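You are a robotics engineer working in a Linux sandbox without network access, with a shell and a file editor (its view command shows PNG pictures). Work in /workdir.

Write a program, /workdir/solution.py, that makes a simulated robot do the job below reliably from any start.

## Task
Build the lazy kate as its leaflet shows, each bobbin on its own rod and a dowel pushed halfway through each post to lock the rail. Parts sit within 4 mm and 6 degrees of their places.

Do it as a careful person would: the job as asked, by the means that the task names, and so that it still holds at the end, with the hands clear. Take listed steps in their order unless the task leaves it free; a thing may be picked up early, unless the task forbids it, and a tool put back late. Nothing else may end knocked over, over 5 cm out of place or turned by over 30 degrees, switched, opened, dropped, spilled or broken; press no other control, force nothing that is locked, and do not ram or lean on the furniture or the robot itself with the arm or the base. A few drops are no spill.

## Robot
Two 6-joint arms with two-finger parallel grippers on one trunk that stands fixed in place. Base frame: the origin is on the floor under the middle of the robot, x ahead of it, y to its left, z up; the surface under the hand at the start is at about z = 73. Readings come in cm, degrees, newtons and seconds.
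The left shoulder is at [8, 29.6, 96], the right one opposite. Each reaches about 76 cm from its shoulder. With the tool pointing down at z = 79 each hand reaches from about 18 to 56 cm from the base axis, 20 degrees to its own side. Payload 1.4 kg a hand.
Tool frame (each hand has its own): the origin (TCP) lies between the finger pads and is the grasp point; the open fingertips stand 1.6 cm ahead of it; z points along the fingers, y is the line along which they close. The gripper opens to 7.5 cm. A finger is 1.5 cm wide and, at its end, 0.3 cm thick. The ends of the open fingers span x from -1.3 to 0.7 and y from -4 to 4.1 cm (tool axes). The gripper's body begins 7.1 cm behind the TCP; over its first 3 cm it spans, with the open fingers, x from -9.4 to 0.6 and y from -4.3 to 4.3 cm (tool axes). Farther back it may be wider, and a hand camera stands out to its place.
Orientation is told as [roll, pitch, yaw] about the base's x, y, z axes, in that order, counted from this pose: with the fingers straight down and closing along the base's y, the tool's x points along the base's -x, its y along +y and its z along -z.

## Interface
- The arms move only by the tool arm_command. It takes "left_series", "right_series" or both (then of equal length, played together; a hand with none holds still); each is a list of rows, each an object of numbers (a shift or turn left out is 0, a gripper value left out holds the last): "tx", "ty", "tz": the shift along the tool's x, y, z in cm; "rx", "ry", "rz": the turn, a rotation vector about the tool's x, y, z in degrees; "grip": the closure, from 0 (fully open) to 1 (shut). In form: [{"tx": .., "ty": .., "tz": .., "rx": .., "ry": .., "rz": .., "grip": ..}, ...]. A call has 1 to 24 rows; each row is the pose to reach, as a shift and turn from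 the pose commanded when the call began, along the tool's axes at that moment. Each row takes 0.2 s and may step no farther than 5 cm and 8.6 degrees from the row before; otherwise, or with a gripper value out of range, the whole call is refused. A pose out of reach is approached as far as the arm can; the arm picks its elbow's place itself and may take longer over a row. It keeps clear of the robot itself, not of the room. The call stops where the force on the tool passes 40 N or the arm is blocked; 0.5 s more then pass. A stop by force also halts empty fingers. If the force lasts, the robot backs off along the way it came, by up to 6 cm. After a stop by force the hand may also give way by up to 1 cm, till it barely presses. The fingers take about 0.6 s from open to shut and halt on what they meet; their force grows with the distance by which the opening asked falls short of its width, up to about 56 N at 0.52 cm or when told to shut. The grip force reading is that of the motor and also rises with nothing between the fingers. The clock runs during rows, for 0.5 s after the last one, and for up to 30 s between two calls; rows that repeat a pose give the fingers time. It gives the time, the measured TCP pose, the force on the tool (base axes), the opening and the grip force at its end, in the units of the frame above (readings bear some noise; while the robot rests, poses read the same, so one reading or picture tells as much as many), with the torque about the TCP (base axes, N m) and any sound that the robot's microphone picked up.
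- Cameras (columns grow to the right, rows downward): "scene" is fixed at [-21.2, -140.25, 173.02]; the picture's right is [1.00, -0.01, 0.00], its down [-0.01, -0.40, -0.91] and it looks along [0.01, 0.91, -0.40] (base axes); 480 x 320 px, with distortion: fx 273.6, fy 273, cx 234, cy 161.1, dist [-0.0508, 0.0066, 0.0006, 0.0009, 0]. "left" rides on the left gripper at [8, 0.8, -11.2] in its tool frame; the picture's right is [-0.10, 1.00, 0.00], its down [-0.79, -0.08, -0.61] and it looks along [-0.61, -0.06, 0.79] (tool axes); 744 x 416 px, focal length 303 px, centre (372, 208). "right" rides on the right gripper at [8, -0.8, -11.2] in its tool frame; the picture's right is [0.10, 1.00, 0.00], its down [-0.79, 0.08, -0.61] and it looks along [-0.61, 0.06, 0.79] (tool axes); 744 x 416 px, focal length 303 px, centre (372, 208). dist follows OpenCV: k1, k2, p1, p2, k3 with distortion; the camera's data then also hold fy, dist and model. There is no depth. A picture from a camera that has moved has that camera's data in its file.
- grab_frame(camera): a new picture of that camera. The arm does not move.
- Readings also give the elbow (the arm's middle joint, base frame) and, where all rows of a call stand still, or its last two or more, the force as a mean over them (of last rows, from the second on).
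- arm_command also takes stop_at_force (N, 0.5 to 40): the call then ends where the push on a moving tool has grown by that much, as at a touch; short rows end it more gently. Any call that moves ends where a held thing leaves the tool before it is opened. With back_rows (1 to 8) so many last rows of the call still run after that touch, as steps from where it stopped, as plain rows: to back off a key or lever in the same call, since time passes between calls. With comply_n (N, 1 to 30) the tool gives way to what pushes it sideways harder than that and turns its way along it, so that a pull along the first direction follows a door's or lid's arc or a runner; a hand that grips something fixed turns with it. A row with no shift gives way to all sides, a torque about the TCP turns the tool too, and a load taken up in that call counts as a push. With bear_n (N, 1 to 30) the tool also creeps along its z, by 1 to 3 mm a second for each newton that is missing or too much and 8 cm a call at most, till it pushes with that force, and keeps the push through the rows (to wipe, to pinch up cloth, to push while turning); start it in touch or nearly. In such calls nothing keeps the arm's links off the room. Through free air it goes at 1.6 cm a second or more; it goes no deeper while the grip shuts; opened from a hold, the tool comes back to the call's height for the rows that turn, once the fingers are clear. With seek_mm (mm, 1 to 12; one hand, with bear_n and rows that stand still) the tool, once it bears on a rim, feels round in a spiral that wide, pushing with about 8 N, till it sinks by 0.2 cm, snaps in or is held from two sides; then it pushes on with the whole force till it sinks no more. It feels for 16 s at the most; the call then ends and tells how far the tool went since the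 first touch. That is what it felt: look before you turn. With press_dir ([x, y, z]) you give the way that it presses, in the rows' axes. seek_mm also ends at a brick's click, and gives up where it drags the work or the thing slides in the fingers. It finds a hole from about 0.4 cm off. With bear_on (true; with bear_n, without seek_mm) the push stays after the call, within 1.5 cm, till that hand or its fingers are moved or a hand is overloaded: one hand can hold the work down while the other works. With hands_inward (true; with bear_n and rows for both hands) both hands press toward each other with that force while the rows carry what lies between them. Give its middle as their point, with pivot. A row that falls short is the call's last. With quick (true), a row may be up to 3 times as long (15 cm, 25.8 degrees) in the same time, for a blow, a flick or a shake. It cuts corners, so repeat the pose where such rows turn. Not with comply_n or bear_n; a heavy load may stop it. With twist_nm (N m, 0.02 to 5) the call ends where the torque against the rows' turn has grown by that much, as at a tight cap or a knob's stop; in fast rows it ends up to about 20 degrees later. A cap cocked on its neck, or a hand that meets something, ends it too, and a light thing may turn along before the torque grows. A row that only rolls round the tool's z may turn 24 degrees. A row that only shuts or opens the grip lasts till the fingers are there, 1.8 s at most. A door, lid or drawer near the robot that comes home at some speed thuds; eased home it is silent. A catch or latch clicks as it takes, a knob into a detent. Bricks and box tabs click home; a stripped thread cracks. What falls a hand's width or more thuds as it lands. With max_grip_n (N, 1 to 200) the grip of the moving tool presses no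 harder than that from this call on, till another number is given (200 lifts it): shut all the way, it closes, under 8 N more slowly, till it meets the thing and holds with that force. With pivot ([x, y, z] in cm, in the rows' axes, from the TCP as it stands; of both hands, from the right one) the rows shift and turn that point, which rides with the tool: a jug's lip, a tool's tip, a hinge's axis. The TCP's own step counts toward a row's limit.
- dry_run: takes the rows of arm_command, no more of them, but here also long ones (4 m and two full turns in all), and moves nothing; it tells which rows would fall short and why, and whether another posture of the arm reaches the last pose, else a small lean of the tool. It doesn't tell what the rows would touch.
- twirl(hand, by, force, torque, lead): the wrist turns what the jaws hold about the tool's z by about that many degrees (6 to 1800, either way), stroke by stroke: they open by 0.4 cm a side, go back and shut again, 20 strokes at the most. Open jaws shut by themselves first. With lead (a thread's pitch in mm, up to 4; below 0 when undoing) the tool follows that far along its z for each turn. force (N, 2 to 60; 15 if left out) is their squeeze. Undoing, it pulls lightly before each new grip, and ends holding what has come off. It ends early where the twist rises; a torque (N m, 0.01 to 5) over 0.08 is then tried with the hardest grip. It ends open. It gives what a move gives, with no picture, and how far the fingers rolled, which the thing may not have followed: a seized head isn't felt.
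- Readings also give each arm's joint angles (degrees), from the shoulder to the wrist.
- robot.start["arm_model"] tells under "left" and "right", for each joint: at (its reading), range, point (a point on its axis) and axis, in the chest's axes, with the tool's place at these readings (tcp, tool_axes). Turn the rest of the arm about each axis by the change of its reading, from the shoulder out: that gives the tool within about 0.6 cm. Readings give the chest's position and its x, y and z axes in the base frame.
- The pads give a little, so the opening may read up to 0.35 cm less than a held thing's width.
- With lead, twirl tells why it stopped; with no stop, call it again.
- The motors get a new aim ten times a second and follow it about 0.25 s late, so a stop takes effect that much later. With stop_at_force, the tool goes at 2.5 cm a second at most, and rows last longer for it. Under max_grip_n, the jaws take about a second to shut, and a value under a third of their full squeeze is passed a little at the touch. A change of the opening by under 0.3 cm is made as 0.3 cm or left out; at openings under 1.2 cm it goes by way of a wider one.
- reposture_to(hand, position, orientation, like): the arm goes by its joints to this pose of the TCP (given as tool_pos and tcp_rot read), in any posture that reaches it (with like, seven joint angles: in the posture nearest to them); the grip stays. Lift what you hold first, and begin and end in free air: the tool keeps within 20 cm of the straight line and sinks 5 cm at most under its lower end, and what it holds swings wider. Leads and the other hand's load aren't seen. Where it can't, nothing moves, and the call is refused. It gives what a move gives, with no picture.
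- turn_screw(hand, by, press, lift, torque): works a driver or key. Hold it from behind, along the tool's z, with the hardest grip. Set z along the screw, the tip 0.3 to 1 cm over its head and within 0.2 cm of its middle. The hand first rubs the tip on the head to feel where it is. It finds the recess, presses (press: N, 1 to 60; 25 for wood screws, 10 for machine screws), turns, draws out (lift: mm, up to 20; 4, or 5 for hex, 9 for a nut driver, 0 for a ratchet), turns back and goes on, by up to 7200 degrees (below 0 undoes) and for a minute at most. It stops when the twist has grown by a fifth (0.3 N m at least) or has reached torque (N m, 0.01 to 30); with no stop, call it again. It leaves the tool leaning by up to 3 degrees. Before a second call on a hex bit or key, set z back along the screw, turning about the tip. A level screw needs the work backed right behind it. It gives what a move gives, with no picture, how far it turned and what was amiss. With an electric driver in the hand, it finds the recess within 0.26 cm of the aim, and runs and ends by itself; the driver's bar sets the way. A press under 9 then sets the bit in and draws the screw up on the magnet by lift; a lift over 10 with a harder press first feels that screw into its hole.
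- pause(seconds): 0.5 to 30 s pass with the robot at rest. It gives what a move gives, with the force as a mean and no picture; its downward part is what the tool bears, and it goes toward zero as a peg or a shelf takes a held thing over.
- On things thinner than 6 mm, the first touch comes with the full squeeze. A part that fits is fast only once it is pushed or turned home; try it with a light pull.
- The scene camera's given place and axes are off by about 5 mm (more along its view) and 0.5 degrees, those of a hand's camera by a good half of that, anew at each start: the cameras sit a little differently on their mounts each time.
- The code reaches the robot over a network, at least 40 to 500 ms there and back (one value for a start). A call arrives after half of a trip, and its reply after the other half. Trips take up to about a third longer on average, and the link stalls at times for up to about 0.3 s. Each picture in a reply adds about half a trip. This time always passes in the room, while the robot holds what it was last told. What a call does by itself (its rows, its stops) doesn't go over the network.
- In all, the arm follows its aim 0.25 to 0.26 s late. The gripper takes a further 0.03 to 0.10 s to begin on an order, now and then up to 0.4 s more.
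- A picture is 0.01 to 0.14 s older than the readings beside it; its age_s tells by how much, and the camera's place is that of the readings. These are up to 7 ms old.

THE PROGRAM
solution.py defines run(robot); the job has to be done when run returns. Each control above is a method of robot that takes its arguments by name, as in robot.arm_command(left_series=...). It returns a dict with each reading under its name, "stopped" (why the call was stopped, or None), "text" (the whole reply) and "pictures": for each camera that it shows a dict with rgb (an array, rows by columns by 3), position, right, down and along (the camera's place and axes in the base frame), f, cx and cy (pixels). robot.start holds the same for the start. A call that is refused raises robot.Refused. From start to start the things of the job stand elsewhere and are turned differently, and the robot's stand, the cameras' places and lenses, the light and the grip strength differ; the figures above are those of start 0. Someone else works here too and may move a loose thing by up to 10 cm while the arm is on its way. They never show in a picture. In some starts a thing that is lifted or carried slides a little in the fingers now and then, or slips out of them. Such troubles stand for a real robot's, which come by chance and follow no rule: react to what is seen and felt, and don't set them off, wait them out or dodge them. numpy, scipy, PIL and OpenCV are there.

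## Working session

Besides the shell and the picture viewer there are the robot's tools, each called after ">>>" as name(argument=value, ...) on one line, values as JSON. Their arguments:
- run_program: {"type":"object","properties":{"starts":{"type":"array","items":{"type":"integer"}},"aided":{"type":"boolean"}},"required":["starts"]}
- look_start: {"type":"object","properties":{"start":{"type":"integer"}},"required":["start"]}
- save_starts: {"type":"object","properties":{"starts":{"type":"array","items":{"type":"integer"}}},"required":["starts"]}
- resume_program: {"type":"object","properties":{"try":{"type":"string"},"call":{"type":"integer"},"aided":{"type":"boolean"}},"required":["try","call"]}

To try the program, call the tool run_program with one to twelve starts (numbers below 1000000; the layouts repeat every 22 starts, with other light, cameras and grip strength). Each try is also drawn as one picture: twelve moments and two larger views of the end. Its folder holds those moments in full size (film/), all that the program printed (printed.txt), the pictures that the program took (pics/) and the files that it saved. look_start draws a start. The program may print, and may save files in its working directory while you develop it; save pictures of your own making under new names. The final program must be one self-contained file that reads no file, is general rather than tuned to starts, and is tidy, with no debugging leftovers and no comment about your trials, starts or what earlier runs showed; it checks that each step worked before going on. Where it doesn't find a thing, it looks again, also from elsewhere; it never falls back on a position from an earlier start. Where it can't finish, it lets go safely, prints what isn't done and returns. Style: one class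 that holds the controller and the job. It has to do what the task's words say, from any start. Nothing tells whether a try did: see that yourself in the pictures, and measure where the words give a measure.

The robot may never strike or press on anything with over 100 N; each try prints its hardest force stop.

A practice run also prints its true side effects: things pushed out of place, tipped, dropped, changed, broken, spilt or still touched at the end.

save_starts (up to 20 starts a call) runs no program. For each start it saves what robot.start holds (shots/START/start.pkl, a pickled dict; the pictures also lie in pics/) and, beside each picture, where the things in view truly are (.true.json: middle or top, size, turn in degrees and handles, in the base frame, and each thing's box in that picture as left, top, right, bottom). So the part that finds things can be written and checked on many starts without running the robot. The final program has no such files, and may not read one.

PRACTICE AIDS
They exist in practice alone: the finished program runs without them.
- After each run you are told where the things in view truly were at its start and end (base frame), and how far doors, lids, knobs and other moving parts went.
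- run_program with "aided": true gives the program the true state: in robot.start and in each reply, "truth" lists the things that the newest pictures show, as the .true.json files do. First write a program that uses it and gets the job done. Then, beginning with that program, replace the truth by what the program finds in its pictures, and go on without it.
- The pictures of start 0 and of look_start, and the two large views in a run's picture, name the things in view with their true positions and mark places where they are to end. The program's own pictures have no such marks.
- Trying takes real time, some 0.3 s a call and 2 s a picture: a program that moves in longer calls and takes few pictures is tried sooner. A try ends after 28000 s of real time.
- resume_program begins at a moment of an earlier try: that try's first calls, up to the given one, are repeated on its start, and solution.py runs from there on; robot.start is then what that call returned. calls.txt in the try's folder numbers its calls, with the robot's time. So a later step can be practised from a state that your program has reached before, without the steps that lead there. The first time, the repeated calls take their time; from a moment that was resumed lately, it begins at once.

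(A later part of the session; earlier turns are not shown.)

```bash
cd /workdir && cat src/d_arm.py src/f_ctrl.py
```

```text
# ---------------------------------------------------------------- the arms

TOOL_DOWN = np.diag([-1.0, 1.0, -1.0])
FULL_GAP = 7.5
TAKING_PLAY, LEAVING_PLAY = 1.8, 0.8
JOINT_LEVERS = np.array([0.8, 0.8, 0.6, 0.35, 0.3, 0.2])

# A finger's outline from its own camera, as (x, y beyond the pad, z) in the tool frame.
FINGER_BACK = np.array([(0.6, 0.31, 1.55), (0.6, 0.455, 0.8), (0.6, 0.6, -0.11), (0.6, 0.745, -0.9),
                        (0.6, 0.985, -1.65), (0.6, 1.265, -2.3), (0.6, 1.5, -2.95), (0.6, 1.745, -3.45)])
FINGER_PAD = np.array([(0.5, 0.05, 1.6), (-0.45, 0.05, 1.6), (-0.9, 0.055, 1.16), (-1.27, 0.06, 0.77),
                       (-1.6, 0.05, 0.33), (-1.96, 0.065, -0.04), (-2.33, 0.08, -0.4)])
FINGER_ROOT = np.array([(0.6, 2.7, -5.2), (0.6, 2.9, -7), (-9.4, 2.9, -7), (-9.4, 0, -6), (-5, 0, -3.4), (0.6, 0, -7)])
# Balls (x, y, z, radius) that cover one finger and the rest of the hand.
FINGER_BALLS = np.array([(x, radius, z, radius) for z, radius, xs in [
    (1.38, 0.22, (0.4, 0.0, -0.4)), (0.6, 0.27, (0.35, -0.4, -1.1)), (-0.5, 0.38, (0.25, -0.9, -2.0)),
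    (-1.9, 0.58, (0.05, -1.5, -3.0)), (-3.5, 0.9, (-0.25, -2.3, -4.3)), (-5.6, 1.35, (-0.7, -3.2, -5.7, -8.1))]
    for x in xs])
HAND_BALLS = np.array([(x, y, -8.2, 1.6) for x in (-0.9, -3.3, -5.7, -8.0) for y in (-3.4, -1.1, 1.1, 3.4)]
                      + [(-4.4, 0, -11.5, 3.2), (-4.4, 0, -14.5, 3.2), (-4.4, 0, -17.5, 3.5), (-8.0, 0, -11, 1.8),
                         (0.5, 0, -12.7, 1.0), (3, 0, -12.6, 1.1), (5.5, 0, -12.4, 1.3), (8.6, 0, -12.1, 2.6)])


def tool_axes(tilt, heading, roll=0.0):
    """Axes of a tool that leans forward from pointing down, towards a heading, rolled about its own z."""
    return turn((0, 0, heading)) @ turn((0, -tilt, 0)) @ TOOL_DOWN @ turn((0, 0, roll))


def spin(axis, angles):
    """Rotation matrices about one of the three axes."""
    cosine, sine = np.cos(np.radians(angles)), np.sin(np.radians(angles))
    result = np.zeros(np.shape(angles) + (3, 3))
    first, second = (axis + 1) % 3, (axis + 2) % 3
    result[..., axis, axis] = 1
    result[..., first, first] = result[..., second, second] = cosine
    result[..., second, first], result[..., first, second] = sine, -sine
    return result


def make_linkage(model, chest):
    """The arm's links in its reference posture: upper arm up, forearm ahead, tool down. Joints count from there."""
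    joints, reference = [0, 1, 3, 4, 5, 6], np.array([0, 0, 90, 90, 90, 0])
    points = np.vstack([np.array(model['point'])[joints], model['tcp']]) + chest
    axes = unit(np.array(model['axis'], float)[joints])
    for k, change in enumerate(reference - np.array(model['at'])[joints]):
        motion = twisted(np.eye(4), np.r_[0, 0, 0, axes[k] * change], points[k])
        points[k:], axes[k:] = carry(motion, points[k:]), axes[k:] @ motion[:3, :3].T
    points[4, :2] = points[5, :2]
    limits = (np.array(model['range'])[joints] - reference[:, None]) * np.sign(axes.sum(1))[:, None]
    return SimpleNamespace(foot=points[0], links=np.diff(points[[0, 1, 2, 3, 4, 6]], axis=0), limits=np.sort(limits))


def forward(linkage, joints):
    """Tool poses for joint angles (any number by 6), with a point on each joint's axis and the axes."""
    joints = np.asarray(joints, float)
    frames = [spin(2, joints[..., 0])]
    for k, axis in enumerate((1, 1, 1, 0, 2)):
        frames.append(frames[-1] @ spin(axis, joints[..., k + 1]))
    points = [np.broadcast_to(linkage.foot, joints.shape[:-1] + (3,))]
    for k, link in zip((0, 1, 2, 3, 5), linkage.links):
        points.append(points[-1] + frames[k] @ link)
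    tool = np.zeros(joints.shape[:-1] + (4, 4))
    tool[..., :3, :3], tool[..., :3, 3], tool[..., 3, 3] = frames[5] @ TOOL_DOWN, points[5], 1
    axes = [frame[..., axis] for frame, axis in zip(frames, (2, 1, 1, 1, 0, 2))]
    return tool, np.stack(points[:5] + points[4:5], -2), np.stack(axes, -2)


def backward(linkage, tools):
    """Joint angles, elbow up, for tool poses. Out of reach, the arm comes out stretched."""
    axes = tools[..., :3, :3] @ TOOL_DOWN
    wrist = tools[..., :3, 3] - axes @ linkage.links[4] - linkage.foot
    swing = np.degrees(np.arctan2(wrist[..., 1], wrist[..., 0]))
    local = spin(2, -swing) @ axes
    pitch = np.arctan2(local[..., 0, 2], local[..., 2, 2])
    side = -np.arcsin(np.clip(local[..., 1, 2], -1, 1))
    roll = np.arctan2(local[..., 1, 0], local[..., 1, 1])
    offset, upper, fore, drop = linkage.links[:4, 2] + 1j * linkage.links[:4, 0]
    span = wrist[..., 2] + 1j * np.hypot(wrist[..., 0], wrist[..., 1]) - offset - drop * np.exp(1j * pitch)
    bend = np.arccos(np.clip((abs(span) ** 2 - abs(upper) ** 2 - abs(fore) ** 2) / (2 * abs(upper * fore)), -1, 1))
    elbow = bend - np.angle(fore / upper)
    shoulder = np.angle(span / (upper + fore * np.exp(1j * elbow)))
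    rest = np.degrees(np.stack([shoulder, elbow, pitch - shoulder - elbow, side, roll], -1))
    return np.concatenate([swing[..., None], rest], -1)


def joint_room(linkage, joints):
    """Degrees left before the nearest joint limit or a nearly stretched elbow."""
    stretched = -np.degrees(np.arctan2(linkage.links[2, 0], linkage.links[2, 2]))
    room = np.minimum(joints - linkage.limits[:, 0], linkage.limits[:, 1] - joints)
    room[..., 2] = np.minimum(room[..., 2], joints[..., 2] - stretched - 16)
    room[..., 4] -= 10
    return room.min(-1)


def sag_torques(points, axes):
    """Roughly the torque that the arm's own weight puts on each joint, in N m."""
    centres = np.array([(points[1] + points[2]) / 2, (points[2] + points[3]) / 2, points[4], points[4] - 6 * axes[5]])
    weights = np.array([15, 10, 4.5, 9]) * (np.array([1, 2, 3, 5]) >= np.arange(6)[:, None])
    moments = (cross(centres - points[:, None], -Z) * weights[..., None]).sum(1) / 100
    return (moments * axes).sum(1)


def hand_balls(gap):
    """Balls that cover a hand, for one gap between its fingers or for each of many."""
    finger = FINGER_BALLS + np.asarray(gap)[..., None, None] * (0, 0.5, 0, 0)
    rest = np.broadcast_to(HAND_BALLS, finger.shape[:-2] + HAND_BALLS.shape)
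    return np.concatenate([finger, finger * (1, -1, 1, 1), rest], -2)


def shape_balls(solids):
    """Balls that roughly fill a shape."""
    balls = []
    for solid in solids:
        if solid.colour == 'hole':
            continue
        radius = min(solid.half.min(), 1.2)
        counts = np.ceil((solid.half - radius) / max(radius, 0.5) - 0.05).astype(int) + 1
        spans = [np.linspace(radius - half, half - radius, count) for half, count in zip(solid.half, counts)]
        grid = np.stack(np.meshgrid(*spans), -1).reshape(-1, 3)
        if solid.kind == 'cylinder':
            rim = np.abs(grid[:, :2]).max(1) > solid.half[0] - radius - 1e-6
            grid = grid[rim]
            grid[:, :2] = unit(grid[:, :2]) * (solid.half[0] - radius)
        balls.append(np.column_stack([carry(solid.frame, grid), np.full(len(grid), radius)]))
    return np.vstack(balls)


def place_balls(frames, balls):
    """Balls carried by each of some poses."""
    centres = balls[..., :3] @ np.swapaxes(frames[..., :3, :3], -1, -2) + frames[..., None, :3, 3]
    return np.concatenate([centres, np.broadcast_to(balls[..., 3:], centres.shape[:-1] + (1,))], -1)


def link_balls(points):
    """Balls along the upper arm, the forearm and the wrist, from the joints' points."""
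    steps = [(1, 0.5, 4.5), (1, 0.75, 4.5), (1, 1.0, 5.5), (2, 0.2, 5.0), (2, 0.4, 4.0), (2, 0.6, 4.0), (2, 0.8, 4.0),
             (2, 1.0, 4.8), (3, 0.6, 5.0), (3, 1.0, 5.8)]
    centres = np.stack([points[..., k, :] * (1 - share) + points[..., k + 1, :] * share for k, share, _ in steps], -2)
    radii = np.broadcast_to(np.array(steps)[:, 2:], centres.shape[:-1] + (1,))
    return np.concatenate([centres, radii], -1)


def clearance(balls, bodies, horizon=6.0):
    """For each set of balls, its least distance from some bodies, up to a horizon."""
    flat = balls.reshape(-1, 4)
    least = np.full(len(flat), horizon)
    low, high = (flat[:, :3] - flat[:, 3:] - horizon).T.copy(), (flat[:, :3] + flat[:, 3:] + horizon).T.copy()
    for thing in bodies:
        for solid in thing.solids:
            if solid.colour == 'hole':
                continue
            frame = thing.frame @ solid.frame
            extent = np.abs(frame[:3, :3]) @ solid.half
            near = np.flatnonzero(low[2] < frame[2, 3] + extent[2])
            for axis in (1, 0):
                near = near[(low[axis, near] < frame[axis, 3] + extent[axis])
                            & (high[axis, near] > frame[axis, 3] - extent[axis])]
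            if not len(near):
                continue
            local = np.abs((flat[near, :3] - frame[:3, 3]) @ frame[:3, :3])
            if solid.kind == 'cylinder':
                local[:, 0] = local[:, 1] = np.hypot(local[:, 0], local[:, 1])
            beyond = (local - solid.half)[:, int(solid.kind == 'cylinder'):]
            distance = np.linalg.norm(np.maximum(beyond, 0), axis=1) + np.minimum(beyond.max(1), 0)
            least[near] = np.minimum(least[near], distance - flat[near, 3])
    return least.reshape(balls.shape[:-1]).min(-1)


def ball_clearance(balls, others):
    """For each set of balls, its least distance from one other set."""
    squares = (balls[..., :3] ** 2).sum(-1)[..., None] + (others[:, :3] ** 2).sum(-1) - 2 * balls[..., :3] @ others[:, :3].T
    return (np.sqrt(np.maximum(squares, 0)) - balls[..., 3:] - others[:, 3]).min((-1, -2))


def lowest(balls):
    return (balls[..., 2] - balls[..., 3]).min(-1)


def stirring(count, radius, way):
    """Shifts that circle round a way, out to a radius and back to the middle."""
    steps = np.arange(count)
    radii = radius * np.minimum(np.minimum(0.4 + 1.2 * steps / count, 1), (count - 1 - steps) / 3)
    first = unit(cross(way, Y if abs(way[1]) < 0.7 else X))
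    angles = np.radians(45 * steps)[:, None]
    return radii[:, None] * (np.cos(angles) * first + np.sin(angles) * cross(way, first))


def hide_balls(view, balls):
    """Marks what some balls cover in a view as hidden."""
    mask = view.hidden.astype(np.uint8)
    for (pixel, depth), radius in zip(zip(*project(view, balls[:, :3])), balls[:, 3]):
        if depth > radius and np.abs(pixel).max() < 2000:
            cv2.circle(mask, tuple(pixel.astype(int)), int((radius + 0.3) * view.focal / depth), 1, -1)
    view.hidden = mask > 0


def hide_fingers(view, tool, gap):
    """Marks what a hand's own fingers cover in its view as hidden."""
    mask = np.zeros(view.hidden.shape, np.uint8)
    pieces = [np.array([(x, y, z) for x in (-9.4, 0.7) for y in (-6.5, 6.5) for z in (-6.1, -9)])]
    for sign in (-1, 1):
        for corners in (np.vstack([FINGER_BACK[:4], FINGER_PAD]), np.vstack([FINGER_BACK[3:], FINGER_PAD[-1:], FINGER_ROOT])):
            pieces.append((corners + (0, gap / 2, 0)) * (1, sign, 1))
    for corners in pieces:
        cv2.fillConvexPoly(mask, cv2.convexHull(project(view, carry(tool, corners))[0].round().astype(np.int32)), 1)
    view.hidden = cv2.dilate(mask, np.ones((7, 7), np.uint8)) > 0


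def finger_edges(view, gap):
    """The fingers' edges, for a view whose pose is given in the tool frame."""
    points, normals = [], []
    for sign in (-1, 1):
        for line, outward in ((FINGER_BACK, 1), (FINGER_PAD, -1)):
            line = (line + (0, gap / 2, 0)) * (1, sign, 1)
            for start, end in zip(line[:-1], line[1:]):
                across = unit(np.subtract(*project(view, np.array([end, start]))[0]))[::-1] * (1, -1)
                points += [start + (end - start) * share for share in (0.15, 0.38, 0.62, 0.85)]
                normals += [across * np.sign(across[0] * sign * outward)] * 4
        tip = np.array([(0.6, sign * (gap / 2 + y), 1.6) for y in (0.12, 0.15, 0.18, 0.21, 0.24)])
        points, normals = points + list(tip), normals + [np.array([0.0, -1.0])] * len(tip)
    count = len(points)
    return SimpleNamespace(points=np.array(points), normal=np.array(normals), kind=np.zeros(count, int),
                           contrast=np.tile([-1.0, 0, 0], (count, 1)), strength=np.full(count, 0.4))


def fit_mount(views, gaps, nominal):
    """Where a camera truly sits in its tool's frame, from the fingers in its pictures. None if they don't show."""
    views = [SimpleNamespace(**{**vars(view), 'frame': nominal, 'hidden': np.zeros_like(view.hidden)}) for view in views]
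    best = (0.45, None)
    for depth in (-0.7, 0.0, 0.7):
        mount = nominal @ pose((0, 0, depth))
        views[0].frame = mount
        shift = best_shift(views[0], finger_edges(views[0], gaps[0]), 30)
        mount = mount @ pose(np.r_[-shift * (14.5 - depth) / views[0].focal, 0])
        for width in (8, 5, 3, 2, 2):
            for view in views:
                view.frame = mount
            sightings = [(view, finger_edges(view, gap)) for view, gap in zip(views, gaps)]
            twist, _, agree = fit_twist(sightings, mount[:3, 3], -twist_between(nominal, mount, mount[:3, 3]),
                                        spread_of(0.5, 0.15), width)
            mount = inverse(twisted(np.eye(4), twist, mount[:3, 3])) @ mount
        best = max(best, (share_found(sightings, agree)[0], mount), key=lambda pair: pair[0])
    return best[1]


class LazyKate:
    """The controller and the job. A step that does not work raises RuntimeError and is tried again."""

    def __init__(self, robot):
        self.robot = robot
        self.random = np.random.default_rng(0)
        self.left, self.right = self.arms = [make_arm(robot.start, side) for side in ('left', 'right')]
        for arm in self.arms:
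            arm.foot = pose(-np.array(KIT_GUESS))
            locate(arm)
        self.board, self.table, self.leaflet = body('board', BOARD), body('table', TABLE), body('leaflet', LEAFLET)
        self.base = SimpleNamespace(name='base', solids=BASE, colour='pine', middle=1.2 * Z, frame=np.eye(4), rest=np.eye(4),
                                    seat=np.eye(4), spread=IN_FENCE, doubt=IN_FENCE)
        self.steps = list_steps(self.base)
        self.parts = [part for step in self.steps for part in step]
        self.unknown = [body('unknown things', [block('room', (0, 0, 8), (70, 150, 18))])]

    @property
    def scene(self):
        return [self.board, self.base, self.table, self.leaflet] + [part for part in self.parts if part.found]

    @property
    def missing(self):
        return [part for part in self.parts if not part.found]

    def other(self, arm):
        return self.right if arm is self.left else self.left

    # ------------------------------------------------------------ moving

    def command(self, arm, rows, **options):
        """Sends rows to one arm and takes in the readings. Gives the reason of a stop, if any."""
        try:
            reply = self.robot.arm_command(**{arm.side + '_series': rows}, **options)
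        except self.robot.Refused as refusal:
            raise RuntimeError(f'a move was refused: {refusal}') from refusal
        for each in self.arms:
            each.gap = reply[each.side + '_finger_gap']
            follow(each, read_pose(reply, each.side))
        self.trace(arm, rows, options, reply)
        for each in self.arms:
            if each.part and not grips_width(each, each.width):
                part, each.part = each.part, None
                part.found = False
                raise RuntimeError(f'the {part.name} slipped from the {each.side} hand')
        return reply['stopped']

    def play(self, arm, postures, rest=1, **options):
        """Runs through true postures, one a row, or more rows where a step is too long for one."""
        aims = [arm.read]
        for joints in postures:
            start, end = aims[-1], reading_for(arm, joints)
            twist = twist_between(start, end, start[:3, 3])
            count = int(max(np.linalg.norm(twist[:3]) / 4.5, np.linalg.norm(twist[3:]) / 8)) + 1
            aims += [twisted(start, twist * (k + 1) / count, start[:3, 3]) for k in range(count)]
        aims += aims[-1:] * rest
        for first in range(0, len(aims) - 1, 24):
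            steps = [inverse(aims[first]) @ aim for aim in aims[first + 1:first + 25]]
            rows = [dict(zip(('tx', 'ty', 'tz', 'rx', 'ry', 'rz'), np.r_[step[:3, 3], turn_of(step)].tolist()))
                    for step in steps]
            stopped = self.command(arm, rows, **options)
            if stopped:
                return stopped
        return None

    def slide(self, arm, tool, step=0.6, stir=0.0, **options):
        """Moves the tool in a straight line, or circling round that line by stir."""
        start = arm.tool
        twist = twist_between(start, tool, start[:3, 3])
        count = max(int(np.ceil(max(np.linalg.norm(twist[:3]), np.linalg.norm(twist[3:]) / 2.5) / step)), 22 if stir else 1)
        shifts = stirring(count, stir, unit(twist[:3]))
        tools = [shifted(twisted(start, twist * (k + 1) / count, start[:3, 3]), shifts[k]) for k in range(count)]
        return self.play(arm, joints_for(arm, np.array(tools)), **options)

    def approach(self, arm, tool, way, beyond=0.0, stir=0.0, **options):
        """Backs off and comes up to a pose along a way: the joints' friction then leaves the same error each time."""
        marks = [-1.0, -1.5, -1.4, -1.1, -0.85, -0.6, -0.4, -0.2, 0.0]
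        shifts = [way * mark for mark in marks]
        if stir:
            shifts += [way * 0.2, *(np.linspace(0.4, beyond - 0.15, 30)[:, None] * way + stirring(30, stir, way)), way * beyond]
        else:
            shifts += [way * mark for mark in np.linspace(0, beyond, int(beyond / 0.2) + 1)[1:]]
        return self.play(arm, joints_for(arm, np.array([shifted(tool, shift) for shift in shifts])), rest=0, **options)

    def bear(self, arm, way, force, **options):
        """Pushes along a way with a force."""
        return self.command(arm, [{}] * 6, bear_n=force, press_dir=(way @ arm.tool[:3, :3]).tolist(), **options)

    def set_gap(self, arm, gap, force=200):
        if abs(gap - arm.gap) > 0.2:
            self.command(arm, [{'grip': float(np.clip(1 - gap / FULL_GAP, 0, 1))}], max_grip_n=force)

    def room_for(self, arm, joints, gap, skip=(), load=None):
        """For each posture, the clearance of an arm, and of a load, from the things."""
        things = without(self.scene, [*skip, arm.part]) + self.unknown + [body('trunk', TRUNK, arm.foot)]
        return clearance(arm_balls(arm, joints, gap, load), things)

    def find_route(self, arm, goal, floor):
        """Postures on a free way to a goal that keeps over a floor, by a lazily checked road map. None if there is none."""
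        load, ends, others = load_balls(arm), np.array([arm.joints, goal]), own_balls(self.other(arm))

        def measure(joints):
            balls = arm_balls(arm, joints, arm.gap, load)
            room = np.minimum(self.room_for(arm, joints, arm.gap, load=load), ball_clearance(balls, others) - 2.5)
            return room, lowest(balls), tool_at(arm, joints)[:, :3, 3]

        end_room, end_height, end_places = measure(ends)

        def free(joints):
            room, height, places = measure(joints)
            away = places[:, None] - end_places
            need = (end_room - 0.3 + 0.2 * np.linalg.norm(away, axis=-1)).min(1)
            climb = (end_height - 4 + 0.8 * np.linalg.norm(away[..., :2], axis=-1)).min(1)
            return (room > np.minimum(need, 2.5)) & (height > np.minimum(climb, floor))

        nodes, known = ends, {}
        lifts = np.array([(0, -a, -b, a + b - c, 0, 0) for a, b, c in ((8, 0, 0), (18, 0, 8), (30, -8, 15))])
        raised = (ends[:, None] + lifts).reshape(-1, 6)
        backed = [tool @ pose((0, 0, -back)) for tool in tool_at(arm, ends) for back in (4, 8)]
        risen = [shifted(tool, rise * Z) for tool in tool_at(arm, ends) for rise in (4, 8, 13)]
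        seeds = np.vstack([raised, (raised[:3] + raised[3:]) / 2, joints_for(arm, np.array(backed + risen))])
        for spread in (0, 8, 16, 30):
            extra = np.repeat(seeds, 4, 0) + self.random.normal(0, spread, (4 * len(seeds), 6)) if spread else seeds
            extra = extra[joint_room(arm.linkage, extra) > 4]
            nodes = np.vstack([nodes, extra[free(extra)]]) if len(extra) else nodes
            costs = np.linalg.norm((nodes[:, None] - nodes) * JOINT_LEVERS, axis=-1) + 5
            for (a, b), good in known.items():
                costs[a, b] = costs[b, a] = costs[a, b] if good else np.inf
            for _ in range(80):
                lengths, before = dijkstra(costs, indices=1, return_predecessors=True)
                if not np.isfinite(lengths[0]):
                    break
                path = [0]
                while path[-1] != 1:
                    path.append(before[path[-1]])
                for a, b in zip(path, path[1:]):
                    if (a, b) not in known:
                        known[a, b] = free(np.linspace(nodes[a], nodes[b], int(costs[a, b] / 1.2))).all()
                    if not known[a, b]:
                        costs[a, b] = costs[b, a] = np.inf
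                        break
                else:
                    return nodes[path]
        return None

    def travel(self, arm, tool):
        """Takes the tool to a pose by a free way: over the loose things if it can, and slowly where it is tight."""
        goal = joints_for(arm, tool)
        if np.abs(goal - arm.joints).max() < 0.2:
            return
        route = self.find_route(arm, goal, LOOSE_HEIGHT)
        if route is None:
            if not self.other(arm).part and tool is not arm.home:
                self.park(self.other(arm))
            route = self.find_route(arm, goal, -np.inf)
        if route is None:
            raise RuntimeError(f'there is no free way for the {arm.side} arm')
        postures = []
        for start, end in zip(route, route[1:]):
            fine = np.linspace(start, end, int(np.linalg.norm((end - start) * JOINT_LEVERS) / 0.5) + 2)
            tools = tool_at(arm, fine)
            room = self.room_for(arm, fine[::4], arm.gap, load=load_balls(arm)).repeat(4)[:len(fine) - 1]
            shifts = np.linalg.norm(np.diff(tools[:, :3, 3], axis=0), axis=1)
            turns = np.degrees(np.linalg.norm(np.diff(tools[:, :3, :3], axis=0), axis=(1, 2)) / np.sqrt(2))
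            rows = np.r_[0, np.cumsum(np.maximum(shifts, turns / 1.8) / np.clip(0.8 + 0.55 * room, 1.0, 3.6))]
            marks = np.linspace(0, rows[-1], int(rows[-1]) + 2)[1:]
            postures += [start + (end - start) * share for share in np.interp(marks, rows, np.linspace(0, 1, len(rows)))]
        stopped = self.play(arm, postures, rest=2)
        if stopped or np.linalg.norm(arm.tool[:3, 3] - tool[:3, 3]) > 2.5:
            raise RuntimeError(f'the {arm.side} arm did not arrive: {stopped}')

    def park(self, arm):
        side = 1 if arm is self.left else -1
        arm.home = arm.foot @ pose((28, 34 * side, 102), tool_axes(15, -10 * side))
        if np.linalg.norm(arm.tool[:3, 3] - arm.home[:3, 3]) > 2:
            self.travel(arm, arm.home)

    def make_way(self, arm, tools, gap):
        """Parks the other arm if it stands near some poses of this one."""
        balls = arm_balls(arm, joints_for(arm, np.array(tools)), gap, load_balls(arm))
        if ball_clearance(balls, own_balls(self.other(arm))).min() < 5:
            self.park(self.other(arm))
```

```bash
cd /workdir && cat src/g_see.py src/h_grasp.py
```

```text
    # ------------------------------------------------------------ looking

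    def snap(self, arm):
        """A picture from a hand's camera, with the fingers and the other arm masked."""
        view = make_view(self.robot.grab_frame(camera=arm.side)['pictures'][arm.side])
        follow(arm, view.frame @ inverse(arm.read_camera))
        view.arm, view.frame = arm, arm.tool @ arm.camera
        hide_fingers(view, arm.tool, arm.gap)
        other = self.other(arm)
        hide_balls(view, arm_balls(other, other.joints, other.gap))
        return view

    def look(self, arm):
        """Takes a picture and corrects the arm's errors by the base and the stands in it."""
        view = self.snap(arm)
        self.anchor(arm, view)
        return view

    def anchor(self, arm, view):
        guess = view.frame = arm.tool @ arm.camera
        slopes = error_slopes(arm, guess[:3, 3])
        prior = 3 * slopes @ arm.spread @ slopes.T + spread_of(0.1, 0.3)
        search = np.clip(8 * np.sqrt(prior[3:, 3:].trace()), 8, 45)
        fit = fit_camera(view, [self.board, self.base], self.scene, prior, search)
        anchored = fit.share > 0.6 and fit.share * fit.count > 30
        twist = twist_between(guess, view.frame, guess[:3, 3])
        self.note('anchor', arm.side, round(fit.share, 2), fit.count, twist)
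        if anchored:
            absorb(arm, slopes, twist, prior, fit.spread)
        else:
            view.frame = guess
        return anchored

    def vantage(self, arm, points, distances, merit=None, skip=(), blockers=None, avoid=None):
        """A free tool pose from which the camera shows some points well, and if it can the base too. None if there is none.

        merit rates the lines of sight; things in skip are seen through; blockers are balls that hide the points,
        and avoid those that the arm keeps away from; both are the other arm if left out.
        """
        points = np.atleast_2d(points).astype(float)
        target = points.mean(0)
        axes = np.array([tool_axes(tilt, heading) for tilt in (-10, 5, 20, 35, 50, 65) for heading in range(-120, 121, 15)])
        spots = np.array([carry(arm.camera, unit(np.array([side, -0.3, 1])) * distance)
                          for side in (-0.45, 0, 0.45) for distance in distances])
        tools = np.tile(np.eye(4), (len(axes) * len(spots), 1, 1))
        tools[:, :3, :3] = axes.repeat(len(spots), 0)
        tools[:, :3, 3] = target - (spots @ axes.transpose(0, 2, 1)).reshape(-1, 3)
        tools = np.concatenate([arm.tool[None], tools])
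        joints = joints_for(arm, tools)
        slack = joint_room(arm.linkage, joints)
        tools, joints, slack = tools[slack > 6], joints[slack > 6], slack[slack > 6]
        cameras = tools @ arm.camera
        eyes = cameras[:, :3, 3]

        def framed(places):
            local = (places - eyes[:, None]) @ cameras[:, :3, :3]
            across, down = np.abs(local[..., 0]) / local[..., 2], local[..., 1] / local[..., 2]
            between = across < (arm.gap / 2 - 0.9) / 14
            return (local[..., 2] > 0) & (across < 1.1) & (down > -0.63) & ((down < -0.17) | between & (down < 0.25))

        seen = framed(points)
        blockers = own_balls(self.other(arm)) if blockers is None else blockers
        avoid = blockers if avoid is None else avoid
        for k, point in enumerate(points):
            rays, lengths = unit(eyes - point), np.linalg.norm(eyes - point, axis=1)
            along = np.clip(rays @ (blockers[:, :3] - point).T, 0, lengths[:, None])
            beside = np.linalg.norm(blockers[:, :3] - point, axis=1) ** 2 + along * (along - 2 * rays @ (blockers[:, :3] - point).T)
            seen[:, k] &= np.all(beside > (blockers[:, 3] + 0.3) ** 2, axis=1)
            seen[:, k] &= cast(without(self.scene, skip), point, rays)[0] > lengths
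        corners = np.array([(x, y, BASE_TOP) for x in (-5.6, 5.6) for y in (-15.5, -5, 5, 15.5)])
        score = (10 * seen.mean(1) + 3 * np.sqrt(framed(corners).mean(1)) + np.minimum(slack, 15) / 15
                 - np.linalg.norm(eyes - target, axis=1) / 8 - np.linalg.norm((joints - arm.joints) * JOINT_LEVERS, axis=1) / 60)
        if merit:
            score += merit(unit(target - eyes))
        for batch in np.array_split(np.argsort(-score), len(score) // 40 + 1):
            balls = arm_balls(arm, joints[batch], arm.gap)
            good = (self.room_for(arm, joints[batch], arm.gap) > 2.5) & (ball_clearance(balls, avoid) > 5.5)
            good &= seen[batch].any(1) & (lowest(balls) > LOOSE_HEIGHT + 1)
            if good.any():
                return tools[batch[np.argmax(good)]]
        return None

    def view_of(self, points, distances, shun=(), skip=()):
        """A view of some points by the nearer free hand that can show them, along none of some lines of sight."""
        def novelty(rays):
            return -sum(3 * np.exp(-(np.linalg.norm(rays - ray, axis=1) / 0.3) ** 2) for ray in shun) - 2 * rays[:, 2]

        target = np.mean(points, 0)
        arms = sorted(self.arms, key=lambda arm: np.linalg.norm(carry(arm.foot, arm.linkage.foot) - target))
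        for arm in arms[::-1] if len(shun) > 1 and self.random.random() < 0.25 else arms:
            tool = None if arm.part else self.vantage(arm, points, distances, novelty, skip)
            if tool is not None:
                self.travel(arm, tool)
                return self.look(arm)
        return None

    def find_kit(self):
        """Finds where each camera sits on its hand and where the kit lies."""
        for arm in self.arms:
            self.set_gap(arm, FULL_GAP)
        for arm, side in zip(self.arms, (1, -1)):
            self.travel(arm, pose((-17, 24 * side, 27), tool_axes(5, -25 * side)))
        for arm, side in zip(self.arms, (1, -1)):
            for x, y, z, tilt, heading in ((-17, 24, 27, 5, -25), (-20, 20, 31, 12, -10), (-14, 28, 30, 0, -45)):
                self.travel(arm, pose((x, y * side, z), tool_axes(tilt, heading * side)))
                if self.find_base(arm):
                    break
            else:
                raise RuntimeError(f'the {arm.side} camera did not find the base')
        self.unknown = []

    def find_base(self, arm):
        view = self.snap(arm)
        mount = fit_mount([view, make_view(self.robot.start['pictures'][arm.side])], [arm.gap] * 2, arm.read_camera)
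        arm.camera = arm.camera if mount is None else mount
        self.note('mount', arm.side, mount is not None, twist_between(arm.read_camera, arm.camera, arm.camera[:3, 3]))
        guess = view.frame = arm.tool @ arm.camera
        hide_fingers(view, arm.tool, arm.gap)
        best = (0.5, None)
        for shift in sorted(((x, y, 0) for x in range(-12, 13, 4) for y in range(-24, 25, 4)), key=np.linalg.norm):
            view.frame = shifted(guess, shift)
            fit = fit_camera(view, [self.board, self.base], self.scene, spread_of(3, 3), 25)
            best = max(best, (fit.share * (fit.count > 150), view.frame), key=lambda pair: pair[0])
            if best[0] > 0.68:
                break
        self.note('kit', best[0], shift)
        if best[1] is None:
            return False
        shift = BASE_TOP * Z - carry(guess @ inverse(best[1]), BASE_TOP * Z)
        for each in self.arms if arm is self.left else [arm]:
            each.foot = shifted(each.foot, shift * (1, 1, 0))
            locate(each)
        return self.anchor(arm, view)

    def fit_resting(self, part, views, frame, rest, spread):
        slopes = error_slopes(views[0].arm, carry(frame, part.middle))
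        prior = spread + 0.3 * slopes @ views[0].arm.spread @ slopes.T + spread_of(0.005, 0.02)
        return fit_body(views, part, self.scene, frame, rest, prior)

    def sight(self, part, views, spread=None):
        """Corrects the pose of a part that no hand holds. Tells whether it is there, or None if the views can't tell.

        With a spread, it is first looked for that far around.
        """
        frame = None if spread is None else scan_body(views, part, self.scene, carry(part.frame, part.middle), spread)
        fit = self.fit_resting(part, views, part.frame if frame is None else frame, part.rest,
                               part.spread if spread is None else part.spread + 0.25 * spread)
        there = verdict(part, fit)
        self.note('sight', part.name, there, round(fit.share, 2), fit.count, twist_between(part.rest, fit.frame, carry(part.rest, part.middle)), 'scan' if frame is not None else '')
        if there:
            part.frame, part.doubt = fit.frame, fit.spread
        return there

    def sight_held(self, arm, view):
        """Corrects the pose of the part in a hand by that hand's own view or by the other's."""
        part = arm.part
        guess, centre = part.frame, carry(part.frame, part.middle)
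        slopes = error_slopes(arm, centre, float(view.arm is not arm), 1.0)
        prior = 2 * slopes @ arm.spread @ slopes.T + spread_of(0.03, 0.1)
        fit = fit_body([view], part, self.scene, guess, guess, prior)
        there = verdict(part, fit)
        self.note('held', 'own' if view.arm is arm else 'witness', part.name, there, round(fit.share, 2), fit.count, twist_between(guess, fit.frame, centre))
        if there:
            absorb(arm, slopes, twist_between(guess, fit.frame, centre), prior, fit.spread)
        return there

    def track_held(self, arm, views, jolt=1.0):
        """Finds how the part lies in the fingers now. jolt tells how much it may have slid since it was last seen."""
        part, to_kit = arm.part, np.kron(np.eye(2), arm.tool[:3, :3])
        arm.spread[HOLD, HOLD] += jolt ** 2 * hold_spread(0.12, 1.5)

        def support(frame):
            slopes = error_slopes(arm, carry(frame, part.middle), 0.0, 1.0)
            fit = fit_body(views, part, self.scene, frame, frame, slopes @ arm.spread @ slopes.T + spread_of(0.06, 0.3))
            return fit.count * (fit.share - 0.3), fit

        best, fit = support(part.frame)
        for shift, angle in ((0.6, 6), (1.0, 20), (2.0, 12), (0.6, 40)):
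            frame = scan_body(views, part, self.scene, arm.tool[:3, 3], to_kit @ hold_spread(shift, angle) @ to_kit.T)
            score, trial = (0.0, None) if frame is None else support(frame)
            if score > max(best, 0) * 1.25 + 6 and verdict(part, trial):
                self.note('SLID', twist_between(arm.hold, inverse(arm.tool) @ trial.frame, np.zeros(3)), round(best), round(score))
                best, fit = score, trial
                set_hold(arm, fit.frame, 0.3, 3)
            if verdict(part, fit) and fit.share > (0.45 if part.colour == 'steel' else 0.7):
                break
        return True in [self.sight_held(arm, view) for view in views]

    def detect(self, part, view):
        """Looks for a missing part anywhere in a view, and takes the best fit if it is good."""
        if is_entered(part) and self.sight_seated(part, [view]):
            return
        best = 0.0
        for guess in guess_poses(view, part, self.scene, [self.board, self.base, self.table])[:7]:
            fit = self.fit_resting(part, [view], guess, guess, LYING)
            twist = twist_between(guess, fit.frame, carry(guess, part.middle))
            score = fit.count * (fit.share - 0.55) - 1.5 * np.linalg.norm(twist[3:5])
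            self.note('detect', part.name, round(fit.share, 2), fit.count, round(score, 1), carry(fit.frame, part.middle), twist[3:])
            if verdict(part, fit) and score > best:
                best, part.frame, part.spread, part.found, part.loose = score, fit.frame, LYING, True, True
                part.rest = twisted(guess, twist * (1, 1, 0, 0, 0, 1), carry(guess, part.middle))

    def search(self):
        """Looks over the table, from ever new places, until each missing part is found and has been seen whole."""
        spots = np.array([(x, y, 1.5) for x in range(-18, 23, 4) for y in range(-60, 47, 4)])
        spots[:, 2] += BASE_TOP * np.all(np.abs(spots[:, :2]) < BASE[0].half[:2] + 1, axis=1)
        looks, eyes = np.zeros(len(spots)), []
        while self.missing:
            if len(eyes) > 24:
                raise RuntimeError(f'the {self.missing[0].name} was not found')
            last = carry(self.missing[0].frame, self.missing[0].middle)
            cost = np.linalg.norm((spots - last)[:, :2], axis=1) + 35 * looks
            first = spots[np.argmin(cost)]
            near = (np.linalg.norm(spots - first, axis=1) < 16) & (cost < cost.min() + 20)
            view = self.view_of(spots[near], (30, 37, 44), [unit(first - eye) for eye in eyes[-5:]])
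            looks += 0.4 * near
            eyes.append(first + 30 * Z if view is None else view.frame[:3, 3])
            if view is None:
                continue
            looks += 0.8 * shows(view, spots, self.scene)
            candidates = self.missing
            for part in candidates:
                self.detect(part, view)
            for part in candidates:
                if part.found and not shows(view, extremes(part), without(self.scene, [part])).all():
                    closer = self.view_of(extremes(part), (24, 30, 37), skip=[part])
                    if closer is not None:
                        part.found = False
                        self.detect(part, closer)

    # ------------------------------------------------------------ gripping

    def rate_grips(self, arm, part, grips, frame, path, play, margin=0.2):
        """Scores of grips, by the part's twins, with the part at a pose and shifted along a path."""
        tools = (frame @ part.twins @ grips.poses[:, None]).reshape(-1, 4, 4)
        gaps = np.minimum(grips.widths + play, FULL_GAP).repeat(len(part.twins))
        stations = [tools, tools @ pose((0, 0, -2.5)), tools @ pose((0, 0, -5))] + [pose(shift) @ tools for shift in path]
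        alive, score = np.arange(len(tools)), np.zeros(len(tools))
        slack = np.full(len(tools), 25.0)
        for station in stations:
            joints = joints_for(arm, station[alive])
            slack[alive] = np.minimum(slack[alive], joint_room(arm.linkage, joints))
            score[alive] -= np.abs(joints[:, 4]) / 60 / len(stations)
            alive = alive[slack[alive] > 2 + 15 * margin]
        for station in stations:
            if len(alive):
                joints = joints_for(arm, station[alive])
                room = self.room_for(arm, joints, gaps[alive], [part])
                score[alive] += np.minimum(room, 1.5) * 2 / len(stations)
                alive = alive[room > margin]
        if len(alive):
            shut = grips.widths.repeat(len(part.twins))[alive]
            alive = alive[self.room_for(arm, joints_for(arm, tools[alive]), shut, [part]) > margin / 2]
        result = np.full(len(tools), -np.inf)
        result[alive] = (score + slack / 12)[alive]
        return result.reshape(len(grips.poses), -1)

    def choices(self, part):
        """For each arm the grips that it may use on a part: only the present one while the part is held."""
        for arm in self.arms:
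            if arm.part is part:
                return [(arm, grip_table([(inverse(arm.hold), arm.width, 0.0)]))]
        return [(arm, part.grips) for arm in self.arms]

    def rate_start(self, arm, part, grips):
        if arm.part is part:
            return np.where(np.arange(len(part.twins)) == 0, 0.0, -np.inf)[None]
        path = [] if is_entered(part) else [part.lift * Z]
        scores = self.rate_grips(arm, part, grips, part.frame, path, TAKING_PLAY) + grips.merits[:, None]
        tools = part.frame @ part.twins @ grips.poses[:, None]
        for failed in part.failures:
            scores -= 0.8 * np.exp(-(np.linalg.norm((tools - failed) * (3, 3, 3, 1), axis=(2, 3)) / 2) ** 2)
        return scores

    def rate_seat(self, arm, part, grips):
        """Scores of grips, by drops and twins, for sliding a part onto its seat."""
        way, top = part.seat[:3, 2], misfit(part).height if is_entered(part) else part.depth + 2
        return np.array([self.rate_grips(arm, part, grips, aim_for(part, drop), [way * (top - drop) * share for share in (0.3, 1)],
                                         LEAVING_PLAY, 0.0 if arm.part else 0.2) - 0.4 * drop for drop in part.drops])

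    def plan_direct(self, part):
        """The best way to bring a part to its seat in one grip, or None."""
        plans = []
        for arm, grips in self.choices(part):
            starts, seats = self.rate_start(arm, part, grips), self.rate_seat(arm, part, grips)
            if is_entered(part):
                alike = [nearest_twin(part, part.seat, part.frame @ twin) for twin in part.twins]
                nearer = np.array(part.drops) < max(misfit(part).height - 1.0, part.drops[0] + 0.01)
                total = starts + seats[:, :, alike] + np.where(nearer | bool(arm.part), 0, -np.inf)[:, None, None]
                drop, kind, first = np.unravel_index(np.argmax(total), total.shape)
                last = alike[first]
            else:
                total = starts.max(1)[:, None] + seats
                drop, kind, last = np.unravel_index(np.argmax(total), total.shape)
                first = np.argmax(starts[kind])
            plans.append(SimpleNamespace(score=total.max(), arm=arm, grip=part.twins[first] @ grips.poses[kind],
                                         width=grips.widths[kind], twin=part.twins[last] @ inverse(part.twins[first]),
                                         drop=part.drops[drop], stop=None))
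        best = max(plans, key=lambda plan: plan.score)
        return best if np.isfinite(best.score) else None

    def free_stops(self, part):
        """Poses in which a part could be set down on the mat, clear of everything."""
        balls, things = shape_balls(part.solids), without(self.scene, [part])
        raised = [body('', BOARD[1:])] + without(things, [self.board, self.table])
        level = [frame for up in part.ups if np.abs(up).max() == 1 for frame in resting_poses(part, up, 30)]
        stops = np.array([shifted(frame, (x, y, 0)) for x in (-15, -9, 0, 10, 16) for y in range(-36, 37, 6) for frame in level])
        return stops[clearance(place_balls(stops, balls), raised) > 2.5]

    def plan_detour(self, part, aimless=False):
        """The best way to set a part down so that it can be taken anew; aimless, to set it down anywhere."""
        stops = self.free_stops(part)
        stops = stops[self.random.permutation(len(stops))[:40]]
        starts = [(arm, grips, self.rate_start(arm, part, grips)) for arm, grips in self.choices(part)]
        seats = [self.rate_seat(arm, part, part.grips).max((0, 2)) + part.grips.merits for arm in self.arms]
        plans = []
        for stop in stops:
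            scores = {arm.side: self.rate_grips(arm, part, part.grips, stop, [3 * Z], TAKING_PLAY) for arm in self.arms}
            onward = max((scores[arm.side].max(1) + seat).max() for arm, seat in zip(self.arms, seats))
            onward = 0.0 if aimless else max(onward, -30.0)
            for arm, grips, start in starts:
                placing = self.rate_grips(arm, part, grips, stop, [3 * Z], LEAVING_PLAY, 0.0) if arm.part else scores[arm.side]
                total = start.max(1)[:, None] + placing
                kind, last = np.unravel_index(np.argmax(total), total.shape)
                first = np.argmax(start[kind])
                steady = -3 * (part.round and abs(stop[2, 2]) < 0.5)
                plans.append(SimpleNamespace(score=total.max() + onward + steady, arm=arm, width=grips.widths[kind],
                                             grip=part.twins[first] @ grips.poses[kind],
                                             stop=stop @ part.twins[last] @ inverse(part.twins[first])))
        best = max(plans, key=lambda plan: plan.score, default=None)
        if best is None or not np.isfinite(best.score):
            raise RuntimeError(f'no hand can get at the {part.name}')
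        return best

    def still_there(self, part, view):
        """Checks a part, and the loose ones around it, against a view. Tells whether all are about where they were."""
        before = part.frame
        around = [other for other in self.parts if other.found and other.loose and other is not part]
        for thing in [part] + around:
            if self.sight(thing, [view], SHIFTED) is False:
                thing.found = False
        change = twist_between(before, part.frame, carry(before, part.middle))
        return not self.missing and np.linalg.norm(change[:3]) < 1.0

    def take(self, part, plan):
        """Grips a part, and lifts it unless it is on its way in. Tells whether that worked."""
        arm, gap, entered = plan.arm, min(plan.width + TAKING_PLAY, FULL_GAP), is_entered(part)

        def short_by(distance):
            return part.frame @ plan.grip @ pose((0, 0, -distance))

        self.make_way(arm, [short_by(6), short_by(0), shifted(short_by(0), 5 * Z)], gap)
        self.set_gap(arm, min(gap, arm.gap))
        self.travel(arm, short_by(5.5))
        self.set_gap(arm, gap)
        if not self.still_there(part, self.look(arm)):
            return False
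        self.slide(arm, short_by(2.5), 1.0)
        if self.still_there(part, self.look(arm)):
            self.slide(arm, short_by(0), stop_at_force=15)
            miss = carry(inverse(arm.tool), short_by(0)[:3, 3])
            self.note('miss', miss)
            if 0.25 < np.hypot(miss[0], miss[2]) < 1:
                self.slide(arm, short_by(0), stop_at_force=15)
            self.set_gap(arm, 0, part.force)
            if grips_width(arm, plan.width):
                arm.part, arm.width = part, plan.width
                set_hold(arm, pinched(arm.tool, part.frame, plan.grip), 0.15, 2.0)
                if not entered:
                    self.slide(arm, shifted(arm.tool, part.lift * Z))
                self.track_held(arm, [self.look(arm)])
                return True
            self.note('GRIP FAILED', arm.gap, plan.width)
            part.failures.append(arm.tool)
            self.set_gap(arm, gap)
        self.slide(arm, arm.tool @ pose((0, 0, -4)), 0.8)
        return False

    def let_go(self, arm):
        arm.part = None
        self.set_gap(arm, arm.gap + LEAVING_PLAY)
        self.slide(arm, arm.tool @ pose((0, 0, -5)), 0.8)

    def set_down(self, part, plan):
        """Lays the held part on the mat."""
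        arm = plan.arm
        self.make_way(arm, [plan.stop @ inverse(arm.hold)], arm.gap)
        self.travel(arm, shifted(plan.stop, 3 * Z) @ inverse(arm.hold))
        self.track_held(arm, [self.look(arm)])
        self.slide(arm, shifted(plan.stop, -0.1 * Z) @ inverse(arm.hold), 0.3, stop_at_force=8)
        self.let_go(arm)
        part.frame = part.rest = shifted(plan.stop, (part.frame - plan.stop)[:3, 3] * (1, 1, 0))
        part.spread, part.loose = LYING, True
        self.still_there(part, self.look(arm))

    def fetch(self, part):
        """Gets a part into a hand in a grip that can seat it. Gives the plan for that."""
        for _ in range(10):
            self.search()
            plan = self.plan_direct(part) or self.plan_detour(part)
            self.note('PLAN', part.name, plan.arm.side, round(plan.score, 1), 'grip', plan.grip[:3, 3], 'toolz', (part.frame @ plan.grip)[:3, 2], 'drop', getattr(plan, 'drop', None), 'stop', None if plan.stop is None else plan.stop[:3, 2:].T)
            if plan.arm.part is not part:
                if not self.take(part, plan) or plan.stop is None:
                    continue
            if plan.stop is None:
                return plan
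            self.set_down(part, plan)
        raise RuntimeError(f'the {part.name} could not be picked up')
```

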